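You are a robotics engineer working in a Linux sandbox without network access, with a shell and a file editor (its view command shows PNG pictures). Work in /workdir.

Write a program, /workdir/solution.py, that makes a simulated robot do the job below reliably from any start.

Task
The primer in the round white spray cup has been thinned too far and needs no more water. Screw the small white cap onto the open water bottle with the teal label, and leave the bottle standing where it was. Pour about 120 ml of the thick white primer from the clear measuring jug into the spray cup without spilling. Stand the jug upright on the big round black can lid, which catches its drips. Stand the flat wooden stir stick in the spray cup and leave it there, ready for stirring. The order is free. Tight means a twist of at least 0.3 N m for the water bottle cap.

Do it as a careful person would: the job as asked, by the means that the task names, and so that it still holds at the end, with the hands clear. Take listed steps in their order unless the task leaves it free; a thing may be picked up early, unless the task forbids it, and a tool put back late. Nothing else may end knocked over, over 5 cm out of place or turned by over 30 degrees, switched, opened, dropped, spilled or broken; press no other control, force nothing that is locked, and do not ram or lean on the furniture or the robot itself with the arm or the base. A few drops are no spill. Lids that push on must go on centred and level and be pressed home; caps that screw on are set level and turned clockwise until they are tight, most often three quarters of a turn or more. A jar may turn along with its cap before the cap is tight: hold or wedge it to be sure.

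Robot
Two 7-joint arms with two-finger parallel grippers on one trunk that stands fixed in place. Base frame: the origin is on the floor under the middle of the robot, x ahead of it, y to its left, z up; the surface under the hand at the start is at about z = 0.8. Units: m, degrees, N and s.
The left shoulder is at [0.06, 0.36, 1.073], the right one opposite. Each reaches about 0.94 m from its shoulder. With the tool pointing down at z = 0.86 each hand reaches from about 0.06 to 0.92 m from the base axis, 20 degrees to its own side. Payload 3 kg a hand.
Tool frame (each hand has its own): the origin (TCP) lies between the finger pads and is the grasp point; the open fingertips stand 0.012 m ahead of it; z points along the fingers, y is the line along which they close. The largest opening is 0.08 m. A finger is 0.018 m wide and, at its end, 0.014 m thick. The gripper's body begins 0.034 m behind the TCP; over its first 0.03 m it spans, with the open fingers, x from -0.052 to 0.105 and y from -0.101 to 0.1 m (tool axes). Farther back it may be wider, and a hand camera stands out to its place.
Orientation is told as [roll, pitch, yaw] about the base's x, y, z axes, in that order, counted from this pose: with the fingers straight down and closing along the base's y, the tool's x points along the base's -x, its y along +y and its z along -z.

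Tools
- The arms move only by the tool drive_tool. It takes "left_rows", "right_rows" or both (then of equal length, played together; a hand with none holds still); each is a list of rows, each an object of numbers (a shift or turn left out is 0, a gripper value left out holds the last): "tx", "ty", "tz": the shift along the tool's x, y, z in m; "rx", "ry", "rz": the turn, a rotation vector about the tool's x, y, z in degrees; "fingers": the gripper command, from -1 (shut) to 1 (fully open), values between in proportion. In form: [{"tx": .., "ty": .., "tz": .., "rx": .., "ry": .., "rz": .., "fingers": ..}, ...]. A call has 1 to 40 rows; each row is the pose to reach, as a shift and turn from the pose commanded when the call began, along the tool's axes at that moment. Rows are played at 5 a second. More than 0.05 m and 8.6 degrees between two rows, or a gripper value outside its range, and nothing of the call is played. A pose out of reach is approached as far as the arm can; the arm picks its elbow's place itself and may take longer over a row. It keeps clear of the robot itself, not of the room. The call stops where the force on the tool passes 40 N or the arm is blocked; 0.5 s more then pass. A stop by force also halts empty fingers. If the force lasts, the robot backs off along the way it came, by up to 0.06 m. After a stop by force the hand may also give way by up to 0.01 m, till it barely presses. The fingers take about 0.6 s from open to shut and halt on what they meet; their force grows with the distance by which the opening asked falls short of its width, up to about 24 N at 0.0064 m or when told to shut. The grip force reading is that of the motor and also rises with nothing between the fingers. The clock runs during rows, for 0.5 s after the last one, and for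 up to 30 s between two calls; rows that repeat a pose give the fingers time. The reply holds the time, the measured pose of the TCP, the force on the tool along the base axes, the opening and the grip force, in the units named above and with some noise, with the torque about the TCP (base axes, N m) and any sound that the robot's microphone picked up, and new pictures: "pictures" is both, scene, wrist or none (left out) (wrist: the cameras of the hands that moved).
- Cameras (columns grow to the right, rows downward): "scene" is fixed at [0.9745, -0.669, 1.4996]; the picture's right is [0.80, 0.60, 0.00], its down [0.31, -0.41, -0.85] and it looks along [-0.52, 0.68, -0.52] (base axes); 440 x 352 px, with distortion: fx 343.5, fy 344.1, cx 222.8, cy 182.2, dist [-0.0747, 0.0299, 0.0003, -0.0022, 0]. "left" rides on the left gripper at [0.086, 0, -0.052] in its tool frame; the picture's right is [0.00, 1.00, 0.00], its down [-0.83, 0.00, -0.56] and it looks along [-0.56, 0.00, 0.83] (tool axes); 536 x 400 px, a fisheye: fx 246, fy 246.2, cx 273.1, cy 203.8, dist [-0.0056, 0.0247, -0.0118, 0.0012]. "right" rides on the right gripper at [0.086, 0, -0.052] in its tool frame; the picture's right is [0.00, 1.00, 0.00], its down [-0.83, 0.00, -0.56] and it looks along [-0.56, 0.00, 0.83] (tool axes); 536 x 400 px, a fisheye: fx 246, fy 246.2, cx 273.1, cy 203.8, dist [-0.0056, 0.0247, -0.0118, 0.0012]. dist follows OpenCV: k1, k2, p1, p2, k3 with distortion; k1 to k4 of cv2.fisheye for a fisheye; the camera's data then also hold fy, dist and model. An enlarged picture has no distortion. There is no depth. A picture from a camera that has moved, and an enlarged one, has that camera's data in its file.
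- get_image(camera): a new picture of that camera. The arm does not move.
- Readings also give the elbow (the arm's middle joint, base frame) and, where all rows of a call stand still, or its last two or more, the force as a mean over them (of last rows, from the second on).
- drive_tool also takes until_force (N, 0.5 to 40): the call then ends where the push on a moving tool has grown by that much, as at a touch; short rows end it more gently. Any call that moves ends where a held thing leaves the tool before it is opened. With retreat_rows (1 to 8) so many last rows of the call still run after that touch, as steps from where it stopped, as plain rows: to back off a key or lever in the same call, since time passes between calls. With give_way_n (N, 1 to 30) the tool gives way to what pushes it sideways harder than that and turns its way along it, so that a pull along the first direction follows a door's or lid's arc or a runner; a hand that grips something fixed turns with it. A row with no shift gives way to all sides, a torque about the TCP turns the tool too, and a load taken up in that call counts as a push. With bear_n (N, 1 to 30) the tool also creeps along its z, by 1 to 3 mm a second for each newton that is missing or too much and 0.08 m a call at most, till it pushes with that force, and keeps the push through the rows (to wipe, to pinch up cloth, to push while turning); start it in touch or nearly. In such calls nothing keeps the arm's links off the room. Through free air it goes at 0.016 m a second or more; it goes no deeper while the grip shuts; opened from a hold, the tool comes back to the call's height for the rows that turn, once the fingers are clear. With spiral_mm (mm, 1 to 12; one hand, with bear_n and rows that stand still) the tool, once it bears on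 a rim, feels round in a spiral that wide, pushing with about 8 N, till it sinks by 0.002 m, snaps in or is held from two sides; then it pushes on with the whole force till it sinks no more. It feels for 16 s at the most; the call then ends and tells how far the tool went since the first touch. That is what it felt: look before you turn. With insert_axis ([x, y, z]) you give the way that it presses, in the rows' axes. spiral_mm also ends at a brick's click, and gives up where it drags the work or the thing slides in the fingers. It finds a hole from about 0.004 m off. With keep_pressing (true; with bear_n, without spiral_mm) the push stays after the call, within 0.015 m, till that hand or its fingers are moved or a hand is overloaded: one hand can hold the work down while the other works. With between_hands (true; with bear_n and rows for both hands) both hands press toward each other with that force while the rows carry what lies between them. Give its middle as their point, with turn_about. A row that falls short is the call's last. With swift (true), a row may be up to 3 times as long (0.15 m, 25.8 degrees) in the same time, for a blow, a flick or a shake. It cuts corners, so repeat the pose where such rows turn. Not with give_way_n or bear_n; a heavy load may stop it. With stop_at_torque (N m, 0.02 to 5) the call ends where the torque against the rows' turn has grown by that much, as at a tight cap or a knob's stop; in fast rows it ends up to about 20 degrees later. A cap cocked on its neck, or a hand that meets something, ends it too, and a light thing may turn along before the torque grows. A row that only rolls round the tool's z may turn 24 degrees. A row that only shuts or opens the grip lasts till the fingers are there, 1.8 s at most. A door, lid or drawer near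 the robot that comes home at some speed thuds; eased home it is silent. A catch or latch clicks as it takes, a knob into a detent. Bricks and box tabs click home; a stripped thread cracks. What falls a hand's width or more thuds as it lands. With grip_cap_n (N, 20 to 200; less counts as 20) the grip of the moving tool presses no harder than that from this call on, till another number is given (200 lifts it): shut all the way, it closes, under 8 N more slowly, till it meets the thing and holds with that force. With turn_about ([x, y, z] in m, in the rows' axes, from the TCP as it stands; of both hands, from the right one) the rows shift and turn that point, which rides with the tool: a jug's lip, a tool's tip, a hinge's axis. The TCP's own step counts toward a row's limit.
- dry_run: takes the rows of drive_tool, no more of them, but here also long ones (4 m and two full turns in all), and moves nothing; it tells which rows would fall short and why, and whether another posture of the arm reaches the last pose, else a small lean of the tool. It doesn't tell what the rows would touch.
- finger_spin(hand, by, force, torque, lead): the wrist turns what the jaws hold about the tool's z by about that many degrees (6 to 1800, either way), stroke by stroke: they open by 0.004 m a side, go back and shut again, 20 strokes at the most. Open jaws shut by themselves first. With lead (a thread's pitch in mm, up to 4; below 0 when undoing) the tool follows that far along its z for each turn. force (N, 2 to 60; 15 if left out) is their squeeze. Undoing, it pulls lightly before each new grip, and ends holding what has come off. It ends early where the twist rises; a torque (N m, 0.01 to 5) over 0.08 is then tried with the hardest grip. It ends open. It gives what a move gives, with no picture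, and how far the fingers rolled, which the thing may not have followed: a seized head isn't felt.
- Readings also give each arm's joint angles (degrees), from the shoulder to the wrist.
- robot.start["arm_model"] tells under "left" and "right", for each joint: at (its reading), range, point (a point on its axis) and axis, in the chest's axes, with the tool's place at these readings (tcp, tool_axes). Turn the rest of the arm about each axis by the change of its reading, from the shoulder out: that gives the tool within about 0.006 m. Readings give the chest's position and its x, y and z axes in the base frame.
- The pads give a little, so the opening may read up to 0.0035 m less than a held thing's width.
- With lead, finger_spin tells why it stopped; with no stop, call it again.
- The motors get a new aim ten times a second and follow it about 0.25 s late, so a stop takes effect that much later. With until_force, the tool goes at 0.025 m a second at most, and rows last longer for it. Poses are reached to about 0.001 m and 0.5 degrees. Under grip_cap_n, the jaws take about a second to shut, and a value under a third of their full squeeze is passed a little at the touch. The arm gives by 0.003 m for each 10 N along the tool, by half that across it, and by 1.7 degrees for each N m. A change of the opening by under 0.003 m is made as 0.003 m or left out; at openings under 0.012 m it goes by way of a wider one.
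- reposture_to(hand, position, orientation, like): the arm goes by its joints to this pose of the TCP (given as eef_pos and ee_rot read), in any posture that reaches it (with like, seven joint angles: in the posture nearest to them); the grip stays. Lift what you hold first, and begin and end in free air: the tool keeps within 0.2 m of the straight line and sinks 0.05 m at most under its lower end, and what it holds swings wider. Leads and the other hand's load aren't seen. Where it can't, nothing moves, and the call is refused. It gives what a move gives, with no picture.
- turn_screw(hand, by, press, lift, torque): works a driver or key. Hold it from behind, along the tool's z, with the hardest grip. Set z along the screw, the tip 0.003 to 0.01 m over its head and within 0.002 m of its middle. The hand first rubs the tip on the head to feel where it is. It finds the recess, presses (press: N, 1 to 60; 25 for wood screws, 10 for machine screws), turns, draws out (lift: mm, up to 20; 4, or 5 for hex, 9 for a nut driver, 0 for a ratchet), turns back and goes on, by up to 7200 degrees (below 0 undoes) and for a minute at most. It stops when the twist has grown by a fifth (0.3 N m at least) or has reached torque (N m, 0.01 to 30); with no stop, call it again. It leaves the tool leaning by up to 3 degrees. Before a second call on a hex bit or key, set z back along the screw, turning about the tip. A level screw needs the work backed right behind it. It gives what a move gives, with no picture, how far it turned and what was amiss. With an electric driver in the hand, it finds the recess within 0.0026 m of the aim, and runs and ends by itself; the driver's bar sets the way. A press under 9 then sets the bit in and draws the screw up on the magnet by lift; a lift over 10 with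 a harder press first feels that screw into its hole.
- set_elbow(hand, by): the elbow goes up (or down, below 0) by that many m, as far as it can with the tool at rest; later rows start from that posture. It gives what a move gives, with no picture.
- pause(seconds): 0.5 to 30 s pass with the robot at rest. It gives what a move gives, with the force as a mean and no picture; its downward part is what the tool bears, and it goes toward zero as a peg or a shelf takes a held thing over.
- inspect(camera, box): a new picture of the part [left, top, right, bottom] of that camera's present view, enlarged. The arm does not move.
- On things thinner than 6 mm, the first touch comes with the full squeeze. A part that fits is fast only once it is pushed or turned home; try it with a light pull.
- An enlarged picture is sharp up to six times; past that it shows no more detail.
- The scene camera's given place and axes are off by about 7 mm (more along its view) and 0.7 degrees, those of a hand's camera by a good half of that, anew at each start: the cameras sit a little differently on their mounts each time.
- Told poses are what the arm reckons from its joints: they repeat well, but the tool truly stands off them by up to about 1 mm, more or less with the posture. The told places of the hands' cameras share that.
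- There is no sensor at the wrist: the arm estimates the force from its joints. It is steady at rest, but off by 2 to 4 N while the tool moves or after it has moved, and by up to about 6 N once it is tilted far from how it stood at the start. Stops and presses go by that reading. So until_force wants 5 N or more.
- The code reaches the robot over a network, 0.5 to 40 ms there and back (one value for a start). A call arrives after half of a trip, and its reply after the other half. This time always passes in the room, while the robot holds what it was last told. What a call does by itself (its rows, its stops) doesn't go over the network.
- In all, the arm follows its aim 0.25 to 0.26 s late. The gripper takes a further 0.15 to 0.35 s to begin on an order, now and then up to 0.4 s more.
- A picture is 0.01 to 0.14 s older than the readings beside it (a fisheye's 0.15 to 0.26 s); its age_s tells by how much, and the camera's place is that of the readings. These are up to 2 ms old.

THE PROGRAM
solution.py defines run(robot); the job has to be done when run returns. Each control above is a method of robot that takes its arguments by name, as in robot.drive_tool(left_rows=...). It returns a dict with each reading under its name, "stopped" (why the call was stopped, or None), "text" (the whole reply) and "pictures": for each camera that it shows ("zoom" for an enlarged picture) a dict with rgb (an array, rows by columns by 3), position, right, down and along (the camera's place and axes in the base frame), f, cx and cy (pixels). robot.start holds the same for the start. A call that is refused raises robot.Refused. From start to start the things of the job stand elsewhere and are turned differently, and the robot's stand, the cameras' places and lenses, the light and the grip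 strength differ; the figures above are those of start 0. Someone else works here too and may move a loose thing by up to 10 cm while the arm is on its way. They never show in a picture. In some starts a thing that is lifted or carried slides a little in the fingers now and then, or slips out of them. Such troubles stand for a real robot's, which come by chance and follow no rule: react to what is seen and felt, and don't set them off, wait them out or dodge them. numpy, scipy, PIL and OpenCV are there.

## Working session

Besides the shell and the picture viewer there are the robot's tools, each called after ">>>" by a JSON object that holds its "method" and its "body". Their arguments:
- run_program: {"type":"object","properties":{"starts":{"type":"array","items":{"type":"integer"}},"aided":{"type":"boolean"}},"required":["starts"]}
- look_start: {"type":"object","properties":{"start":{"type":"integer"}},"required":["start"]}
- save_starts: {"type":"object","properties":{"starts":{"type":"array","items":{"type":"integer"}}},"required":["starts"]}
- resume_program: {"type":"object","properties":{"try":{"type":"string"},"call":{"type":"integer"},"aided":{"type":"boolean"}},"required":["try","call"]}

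Start 0 reads:
clock: 0.0
left_eef_pos: [0.4986, 0.2061, 1.2244]
left_ee_rot: [-0.1, -0.1, 0.1]
left_ft_force: [0.0, 0.0, 0.0]
left_ft_torque: [0.0, 0.0, 0.0]
left_width: 0.0801
left_grasp_force: 0.1
left_joint angles: [9.0, -17.5, 8.7, 114.7, 2.7, 82.5, 17.1]
left_elbow: [0.0411, 0.3499, 1.3991]
right_eef_pos: [0.5076, -0.287, 1.224]
right_ee_rot: [0.0, 0.0, 0.0]
right_ft_force: [0.0, 0.0, 0.0]
right_ft_torque: [0.0, 0.0, 0.0]
right_width: 0.0801
right_grasp_force: 0.1
right_joint angles: [3.9, -19.2, 4.5, 116.5, 1.5, 82.7, 8.0]
right_elbow: [0.0339, -0.355, 1.3981]
chest position: [0.0002, -0.0001, 1.0731]
chest axes: [[1.0, 0.0, 0.0], [0.0, 1.0, 0.0], [0.0, 0.0, 1.0]]
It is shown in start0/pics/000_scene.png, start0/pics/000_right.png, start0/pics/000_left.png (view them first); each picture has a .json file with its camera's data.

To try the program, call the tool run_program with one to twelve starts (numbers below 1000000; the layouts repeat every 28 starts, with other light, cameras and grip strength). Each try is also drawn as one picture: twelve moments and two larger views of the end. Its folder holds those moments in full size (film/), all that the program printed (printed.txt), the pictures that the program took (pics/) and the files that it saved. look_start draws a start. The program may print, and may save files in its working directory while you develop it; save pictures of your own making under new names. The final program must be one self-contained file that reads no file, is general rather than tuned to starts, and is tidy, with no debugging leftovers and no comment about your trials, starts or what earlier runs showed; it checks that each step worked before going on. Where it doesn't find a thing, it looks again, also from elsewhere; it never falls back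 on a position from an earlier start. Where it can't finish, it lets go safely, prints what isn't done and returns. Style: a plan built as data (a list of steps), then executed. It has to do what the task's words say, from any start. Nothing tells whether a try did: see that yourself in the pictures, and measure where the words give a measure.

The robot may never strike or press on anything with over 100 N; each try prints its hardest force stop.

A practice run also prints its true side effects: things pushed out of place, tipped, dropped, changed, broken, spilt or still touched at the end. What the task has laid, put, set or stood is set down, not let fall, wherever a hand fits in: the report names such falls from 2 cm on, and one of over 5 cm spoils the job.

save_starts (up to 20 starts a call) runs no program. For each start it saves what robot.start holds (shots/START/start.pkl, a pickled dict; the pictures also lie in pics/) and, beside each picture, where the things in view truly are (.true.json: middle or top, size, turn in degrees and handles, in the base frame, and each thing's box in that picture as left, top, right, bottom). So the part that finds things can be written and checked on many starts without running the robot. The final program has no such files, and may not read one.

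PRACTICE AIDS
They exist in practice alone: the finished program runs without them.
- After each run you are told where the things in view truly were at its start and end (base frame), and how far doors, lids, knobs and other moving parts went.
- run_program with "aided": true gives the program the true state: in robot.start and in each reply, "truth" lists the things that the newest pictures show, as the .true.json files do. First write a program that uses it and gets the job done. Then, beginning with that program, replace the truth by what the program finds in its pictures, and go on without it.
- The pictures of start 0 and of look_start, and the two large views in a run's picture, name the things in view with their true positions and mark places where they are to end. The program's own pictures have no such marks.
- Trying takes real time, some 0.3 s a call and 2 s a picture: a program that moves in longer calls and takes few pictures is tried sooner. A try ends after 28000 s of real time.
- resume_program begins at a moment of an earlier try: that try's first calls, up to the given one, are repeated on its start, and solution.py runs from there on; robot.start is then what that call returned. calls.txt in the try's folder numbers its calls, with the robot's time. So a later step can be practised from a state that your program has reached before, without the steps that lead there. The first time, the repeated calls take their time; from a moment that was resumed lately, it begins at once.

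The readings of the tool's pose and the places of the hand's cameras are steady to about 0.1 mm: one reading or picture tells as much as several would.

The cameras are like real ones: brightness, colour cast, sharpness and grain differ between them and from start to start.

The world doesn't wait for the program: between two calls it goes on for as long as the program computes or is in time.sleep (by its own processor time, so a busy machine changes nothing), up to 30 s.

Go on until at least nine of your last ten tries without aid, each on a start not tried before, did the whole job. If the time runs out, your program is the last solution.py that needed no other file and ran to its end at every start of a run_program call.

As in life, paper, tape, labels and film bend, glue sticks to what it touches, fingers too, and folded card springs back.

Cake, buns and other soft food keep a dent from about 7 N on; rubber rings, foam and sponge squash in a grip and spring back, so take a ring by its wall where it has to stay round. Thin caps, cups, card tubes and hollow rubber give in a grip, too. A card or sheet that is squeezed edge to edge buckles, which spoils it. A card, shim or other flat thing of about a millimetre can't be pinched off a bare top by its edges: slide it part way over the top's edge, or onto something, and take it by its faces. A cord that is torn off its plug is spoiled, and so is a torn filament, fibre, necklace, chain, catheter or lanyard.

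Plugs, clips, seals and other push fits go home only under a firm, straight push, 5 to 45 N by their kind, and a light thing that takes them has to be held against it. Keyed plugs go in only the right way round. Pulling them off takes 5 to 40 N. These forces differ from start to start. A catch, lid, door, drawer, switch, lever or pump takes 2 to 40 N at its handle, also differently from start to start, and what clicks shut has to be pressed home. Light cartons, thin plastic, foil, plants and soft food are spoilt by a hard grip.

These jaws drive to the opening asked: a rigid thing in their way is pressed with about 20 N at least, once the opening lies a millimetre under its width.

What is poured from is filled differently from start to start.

```bash
cd /workdir; ls -laR . | head -60; nproc; free -g; python3 -c "import numpy, scipy, cv2, PIL; print(numpy.__version__, scipy.__version__, cv2.__version__, PIL.__version__)"; python3 --version
```

```text
.:
total 16
drwxr-xr-x  4 agent agent 4096 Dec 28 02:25 .
drwxr-xr-x 22 root  root  4096 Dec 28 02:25 ..
drwxr-xr-x  2 agent agent 4096 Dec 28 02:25 pics
drwxr-xr-x  3 agent agent 4096 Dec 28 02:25 start0

./pics:
total 8
drwxr-xr-x 2 agent agent 4096 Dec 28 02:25 .
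drwxr-xr-x 4 agent agent 4096 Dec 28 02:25 ..

./start0:
total 12
drwxr-xr-x 3 agent agent 4096 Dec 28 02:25 .
drwxr-xr-x 4 agent agent 4096 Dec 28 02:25 ..
drwxr-xr-x 2 agent agent 4096 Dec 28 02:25 pics

./start0/pics:
total 932
drwxr-xr-x 2 agent agent   4096 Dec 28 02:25 .
drwxr-xr-x 3 agent agent   4096 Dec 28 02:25 ..
-rw-r--r-- 1 agent agent    273 Jan  1  1970 000_left.json
-rw-r--r-- 1 agent agent 340420 Jan  1  1970 000_left.png
-rw-r--r-- 1 agent agent    269 Jan  1  1970 000_right.json
-rw-r--r-- 1 agent agent 303011 Jan  1  1970 000_right.png
-rw-r--r-- 1 agent agent    275 Jan  1  1970 000_scene.json
-rw-r--r-- 1 agent agent 285741 Jan  1  1970 000_scene.png
2
               total        used        free      shared  buff/cache   available
Mem:               3           0           3           0           0           3
Swap:              0           0           0
2.3.5 1.16.1 4.12.0 12.3.0
Python 3.13.15
```

View /workdir/start0/pics/000_scene.png

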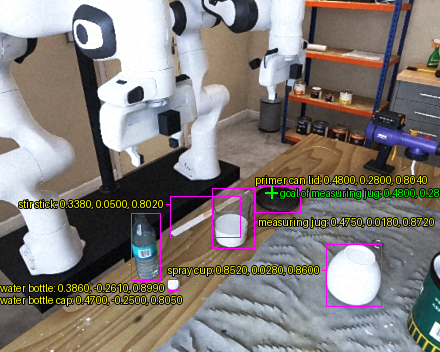

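View /workdir/start0/pics/000_right.png

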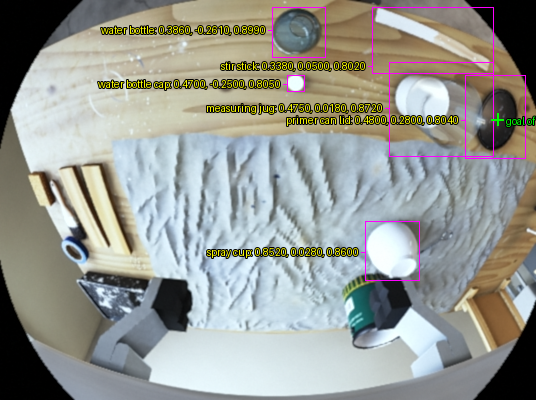

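View /workdir/start0/pics/000_left.png

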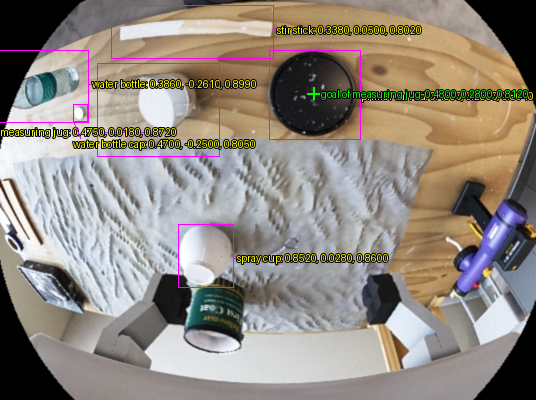

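>>> {"method": "save_starts", "body": {"starts": [0,1,2,3,4,5,6,7,8,9,10,11,12,13,14,15,16,17,18,19]}}

```text
shots/0: start.pkl, pics/000_scene.true.json, pics/000_right.true.json, pics/000_left.true.json
shots/1: start.pkl, pics/000_scene.true.json, pics/000_right.true.json, pics/000_left.true.json
shots/2: start.pkl, pics/000_scene.true.json, pics/000_right.true.json, pics/000_left.true.json
shots/3: start.pkl, pics/000_scene.true.json, pics/000_right.true.json, pics/000_left.true.json
shots/4: start.pkl, pics/000_scene.true.json, pics/000_right.true.json, pics/000_left.true.json
shots/5: start.pkl, pics/000_scene.true.json, pics/000_right.true.json, pics/000_left.true.json
shots/6: start.pkl, pics/000_scene.true.json, pics/000_right.true.json, pics/000_left.true.json
shots/7: start.pkl, pics/000_scene.true.json, pics/000_right.true.json, pics/000_left.true.json
shots/8: start.pkl, pics/000_scene.true.json, pics/000_right.true.json, pics/000_left.true.json
shots/9: start.pkl, pics/000_scene.true.json, pics/000_right.true.json, pics/000_left.true.json
shots/10: start.pkl, pics/000_scene.true.json, pics/000_right.true.json, pics/000_left.true.json
shots/11: start.pkl, pics/000_scene.true.json, pics/000_right.true.json, pics/000_left.true.json
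shots/12: start.pkl, pics/000_scene.true.json, pics/000_right.true.json, pics/000_left.true.json
shots/13: start.pkl, pics/000_scene.true.json, pics/000_right.true.json, pics/000_left.true.json
shots/14: start.pkl, pics/000_scene.true.json, pics/000_right.true.json, pics/000_left.true.json
shots/15: start.pkl, pics/000_scene.true.json, pics/000_right.true.json, pics/000_left.true.json
shots/16: start.pkl, pics/000_scene.true.json, pics/000_right.true.json, pics/000_left.true.json
shots/17: start.pkl, pics/000_scene.true.json, pics/000_right.true.json, pics/000_left.true.json
shots/18: start.pkl, pics/000_scene.true.json, pics/000_right.true.json, pics/000_left.true.json
shots/19: start.pkl, pics/000_scene.true.json, pics/000_right.true.json, pics/000_left.true.json
```

```bash
cd /workdir; cat start0/pics/*.json; echo; ls -R shots | head -30; ls pics | head
```

```text
{"position": [0.4115, 0.2069, 1.2761], "right": [-0.0008, 1.0, -0.002], "down": [0.8271, 0.0018, 0.5621], "along": [0.5621, -0.0012, -0.8271], "f": 246.0, "cx": 273.1, "cy": 203.8, "fy": 246.2, "dist": [-0.0056, 0.0247, -0.0118, 0.0012], "model": "fisheye", "age_s": 0.177}{"position": [0.422, -0.287, 1.2762], "right": [0.0008, 1.0, -0.0013], "down": [0.8281, 0.0, 0.5605], "along": [0.5605, -0.0015, -0.8281], "f": 246.0, "cx": 273.1, "cy": 203.8, "fy": 246.2, "dist": [-0.0056, 0.0247, -0.0118, 0.0012], "model": "fisheye", "age_s": 0.182}{"position": [0.9745, -0.669, 1.4996], "right": [0.7967, 0.6043, 0.0], "down": [0.3147, -0.415, -0.8537], "along": [-0.5159, 0.6801, -0.5208], "f": 343.5, "cx": 222.8, "cy": 182.2, "fy": 344.1, "dist": [-0.0747, 0.0299, 0.0003, -0.0022, 0], "model": "radial", "age_s": 0.093}
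shots:
0
1
10
11
12
13
14
15
16
17
18
19
2
3
4
5
6
7
8
9

shots/0:
pics
start.pkl

shots/0/pics:
000_left.json
000_left.png
000_left.true.json
```

>>> {"method": "save_starts", "body": {"starts": [20,21,22,23,24,25,26,27,28,29,30,31,32,33,34,35,36,37,38,39]}}

```text
shots/20: start.pkl, pics/000_scene.true.json, pics/000_right.true.json, pics/000_left.true.json
shots/21: start.pkl, pics/000_scene.true.json, pics/000_right.true.json, pics/000_left.true.json
shots/22: start.pkl, pics/000_scene.true.json, pics/000_right.true.json, pics/000_left.true.json
shots/23: start.pkl, pics/000_scene.true.json, pics/000_right.true.json, pics/000_left.true.json
shots/24: start.pkl, pics/000_scene.true.json, pics/000_right.true.json, pics/000_left.true.json
shots/25: start.pkl, pics/000_scene.true.json, pics/000_right.true.json, pics/000_left.true.json
shots/26: start.pkl, pics/000_scene.true.json, pics/000_right.true.json, pics/000_left.true.json
shots/27: start.pkl, pics/000_scene.true.json, pics/000_right.true.json, pics/000_left.true.json
shots/28: start.pkl, pics/000_scene.true.json, pics/000_right.true.json, pics/000_left.true.json
shots/29: start.pkl, pics/000_scene.true.json, pics/000_right.true.json, pics/000_left.true.json
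shots/30: start.pkl, pics/000_scene.true.json, pics/000_right.true.json, pics/000_left.true.json
shots/31: start.pkl, pics/000_scene.true.json, pics/000_right.true.json, pics/000_left.true.json
shots/32: start.pkl, pics/000_scene.true.json, pics/000_right.true.json, pics/000_left.true.json
shots/33: start.pkl, pics/000_scene.true.json, pics/000_right.true.json, pics/000_left.true.json
shots/34: start.pkl, pics/000_scene.true.json, pics/000_right.true.json, pics/000_left.true.json
shots/35: start.pkl, pics/000_scene.true.json, pics/000_right.true.json, pics/000_left.true.json
shots/36: start.pkl, pics/000_scene.true.json, pics/000_right.true.json, pics/000_left.true.json
shots/37: start.pkl, pics/000_scene.true.json, pics/000_right.true.json, pics/000_left.true.json
shots/38: start.pkl, pics/000_scene.true.json, pics/000_right.true.json, pics/000_left.true.json
shots/39: start.pkl, pics/000_scene.true.json, pics/000_right.true.json, pics/000_left.true.json
```

```bash
cd /workdir; cat shots/0/pics/000_scene.true.json; echo; cat shots/0/pics/000_left.true.json; echo; python3 -c "
import pickle
s=pickle.load(open('shots/0/start.pkl','rb'))
for k,v in s.items():
    if k=='pictures':
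        for c,p in v.items(): print(c,{a:(b if a!='rgb' else b.shape) for a,b in p.items()})
    else: print(k,v)
"
```

```text
{"time_s": 0.0, "things": [{"name": "water bottle", "centre": [0.386, -0.261, 0.899], "size": [0.062, 0.062, 0.199], "yaw": -81.0, "tilt": 0, "foot_top_z": [0.8, 0.999], "box": [131, 213, 160, 280]}, {"name": "measuring jug", "centre": [0.475, 0.018, 0.872], "size": [0.173, 0.12, 0.145], "yaw": 87.0, "tilt": 0, "foot_top_z": [0.8, 0.945], "handles": [[0.479, 0.098, 0.88]], "box": [212, 188, 254, 248]}, {"name": "spray cup", "centre": [0.852, 0.028, 0.86], "size": [0.131, 0.131, 0.119], "yaw": 4.0, "tilt": 0, "foot_top_z": [0.801, 0.92], "box": [326, 244, 381, 306]}, {"name": "primer can lid", "centre": [0.48, 0.28, 0.804], "size": [0.168, 0.168, 0.009], "yaw": -90.0, "tilt": 0, "foot_top_z": [0.8, 0.809], "box": [255, 186, 300, 212]}, {"name": "stir stick", "centre": [0.338, 0.05, 0.802], "size": [0.305, 0.028, 0.004], "yaw": -97.0, "tilt": 0, "foot_top_z": [0.8, 0.803], "box": [170, 196, 240, 237]}, {"name": "water bottle cap", "centre": [0.47, -0.25, 0.805], "size": [0.03, 0.03, 0.01], "yaw": -90.0, "tilt": 0, "foot_top_z": [0.8, 0.81], "box": [167, 279, 179, 290]}]}
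{"time_s": 0.0, "things": [{"name": "water bottle", "centre": [0.386, -0.261, 0.899], "size": [0.062, 0.062, 0.199], "yaw": -81.0, "tilt": 0, "foot_top_z": [0.8, 0.999], "box": [-1, 50, 88, 122]}, {"name": "measuring jug", "centre": [0.475, 0.018, 0.872], "size": [0.173, 0.12, 0.145], "yaw": 87.0, "tilt": 0, "foot_top_z": [0.8, 0.945], "handles": [[0.479, 0.098, 0.88]], "box": [97, 63, 219, 156]}, {"name": "spray cup", "centre": [0.852, 0.028, 0.86], "size": [0.131, 0.131, 0.119], "yaw": 4.0, "tilt": 0, "foot_top_z": [0.801, 0.92], "box": [178, 224, 233, 287]}, {"name": "primer can lid", "centre": [0.48, 0.28, 0.804], "size": [0.168, 0.168, 0.009], "yaw": -90.0, "tilt": 0, "foot_top_z": [0.8, 0.809], "box": [269, 50, 360, 139]}, {"name": "stir stick", "centre": [0.338, 0.05, 0.802], "size": [0.305, 0.028, 0.004], "yaw": -97.0, "tilt": 0, "foot_top_z": [0.8, 0.803], "box": [111, 5, 273, 58]}, {"name": "water bottle cap", "centre": [0.47, -0.25, 0.805], "size": [0.03, 0.03, 0.01], "yaw": -90.0, "tilt": 0, "foot_top_z": [0.8, 0.81], "box": [73, 104, 87, 121]}]}
stopped None
text clock: 0.0
left_eef_pos: [0.4986, 0.2061, 1.2244]
left_ee_rot: [-0.1, -0.1, 0.1]
left_ft_force: [0.0, 0.0, 0.0]
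left_ft_torque: [0.0, 0.0, 0.0]
left_width: 0.0801
left_grasp_force: 0.1
left_joint angles: [9.0, -17.5, 8.7, 114.7, 2.7, 82.5, 17.1]
left_elbow: [0.0411, 0.3499, 1.3991]
right_eef_pos: [0.5076, -0.287, 1.224]
right_ee_rot: [0.0, 0.0, 0.0]
right_ft_force: [0.0, 0.0, 0.0]
right_ft_torque: [0.0, 0.0, 0.0]
right_width: 0.0801
right_grasp_force: 0.1
right_joint angles: [3.9, -19.2, 4.5, 116.5, 1.5, 82.7, 8.0]
right_elbow: [0.0339, -0.355, 1.3981]
chest position: [0.0002, -0.0001, 1.0731]
chest axes: [[1.0, 0.0, 0.0], [0.0, 1.0, 0.0], [0.0, 0.0, 1.0]]
clock 0.0
left_eef_pos [0.4986, 0.2061, 1.2244]
left_ee_rot [-0.1, -0.1, 0.1]
left_ft_force [0.0, 0.0, 0.0]
left_ft_torque [0.0, 0.0, 0.0]
left_width 0.0801
left_grasp_force 0.1
left_joint angles [9.0, -17.5, 8.7, 114.7, 2.7, 82.5, 17.1]
left_elbow [0.0411, 0.3499, 1.3991]
right_eef_pos [0.5076, -0.287, 1.224]
right_ee_rot [0.0, 0.0, 0.0]
right_ft_force [0.0, 0.0, 0.0]
right_ft_torque [0.0, 0.0, 0.0]
right_width 0.0801
right_grasp_force 0.1
right_joint angles [3.9, -19.2, 4.5, 116.5, 1.5, 82.7, 8.0]
right_elbow [0.0339, -0.355, 1.3981]
chest position [0.0002, -0.0001, 1.0731]
chest axes [[1.0, 0.0, 0.0], [0.0, 1.0, 0.0], [0.0, 0.0, 1.0]]
scene {'position': array([ 0.9745, -0.669 ,  1.4996]), 'right': array([0.7967, 0.6043, 0.    ]), 'down': array([ 0.3147, -0.415 , -0.8537]), 'along': array([-0.5159,  0.6801, -0.5208]), 'f': 343.5, 'cx': 222.8, 'cy': 182.2, 'fy': 344.1, 'dist': array([-0.0747,  0.0299,  0.0003, -0.0022,  0.    ]), 'model': 'radial', 'age_s': 0.093, 'rgb': (352, 440, 3)}
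right {'position': array([ 0.422 , -0.287 ,  1.2762]), 'right': array([ 8.0e-04,  1.0e+00, -1.3e-03]), 'down': array([0.8281, 0.    , 0.5605]), 'along': array([ 0.5605, -0.0015, -0.8281]), 'f': 246.0, 'cx': 273.1, 'cy': 203.8, 'fy': 246.2, 'dist': array([-0.0056,  0.0247, -0.0118,  0.0012]), 'model': 'fisheye', 'age_s': 0.182, 'rgb': (400, 536, 3)}
left {'position': array([0.4115, 0.2069, 1.2761]), 'right': array([-8.e-04,  1.e+00, -2.e-03]), 'down': array([0.8271, 0.0018, 0.5621]), 'along': array([ 0.5621, -0.0012, -0.8271]), 'f': 246.0, 'cx': 273.1, 'cy': 203.8, 'fy': 246.2, 'dist': array([-0.0056,  0.0247, -0.0118,  0.0012]), 'model': 'fisheye', 'age_s': 0.177, 'rgb': (400, 536, 3)}
arm_model {'left': {'at': [9.04, -17.46, 8.73, 114.65, 2.67, 82.55, 17.1], 'range': [[-164.0, 164.0], [-99.0, 99.0], [-164.0, 164.0], [6.0, 174.0], [-164.0, 164.0], [-33.0, 179.0], [-209.0, 119.0]], 'point': [[0.06, 0.36, 0.0], [0.06, 0.36, 0.0], [-0.0336, 0.3749, 0.3014], [0.0412, 0.3503, 0.3259], [0.4143, 0.2321, 0.3584], [0.4143, 0.2321, 0.3584], [0.4986, 0.2062, 0.2515]], 'axis': [[0.0, 0.0, -1.0], [0.1571, 0.9876, 0.0], [0.2964, -0.0471, -0.9539], [0.2982, 0.9534, 0.0455], [-0.9483, 0.2904, 0.1283], [0.2928, 0.9562, -0.0006], [-0.0012, 0.001, 1.0]], 'slides': [False, False, False, False, False, False, False], 'tcp': [0.4987, 0.2061, 0.1515], 'tool_axes': [[-1.0, -0.0013, -0.0012], [-0.0013, 1.0, -0.001], [0.0012, -0.001, -1.0]]}, 'right': {'at': [3.93, -19.17, 4.49, 116.5, 1.48, 82.67, 7.99], 'range': [[-164.0, 164.0], [-99.0, 99.0], [-164.0, 164.0], [6.0, 174.0], [-164.0, 164.0], [-33.0, 179.0], [-209.0, 119.0]], 'point': [[0.06, -0.36, 0.0], [0.06, -0.36, 0.0], [-0.0435, -0.3671, 0.2985], [0.0335, -0.3553, 0.3255], [0.4209, -0.2989, 0.358], [0.4209, -0.2989, 0.358], [0.5079, -0.2867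, 0.2509]], 'axis': [[0.0, 0.0, 1.0], [-0.0685, 0.9977, 0.0], [-0.3276, -0.0225, 0.9445], [-0.142, 0.9895, -0.0257], [0.9821, 0.1376, -0.1284], [-0.1388, 0.9903, -0.0002], [-0.0009, -0.0003, -1.0]], 'slides': [False, False, False, False, False, False, False], 'tcp': [0.5078, -0.2867, 0.1509], 'tool_axes': [[-1.0, 0.0002, 0.0009], [0.0002, 1.0, -0.0003], [-0.0009, -0.0003, -1.0]]}}
```

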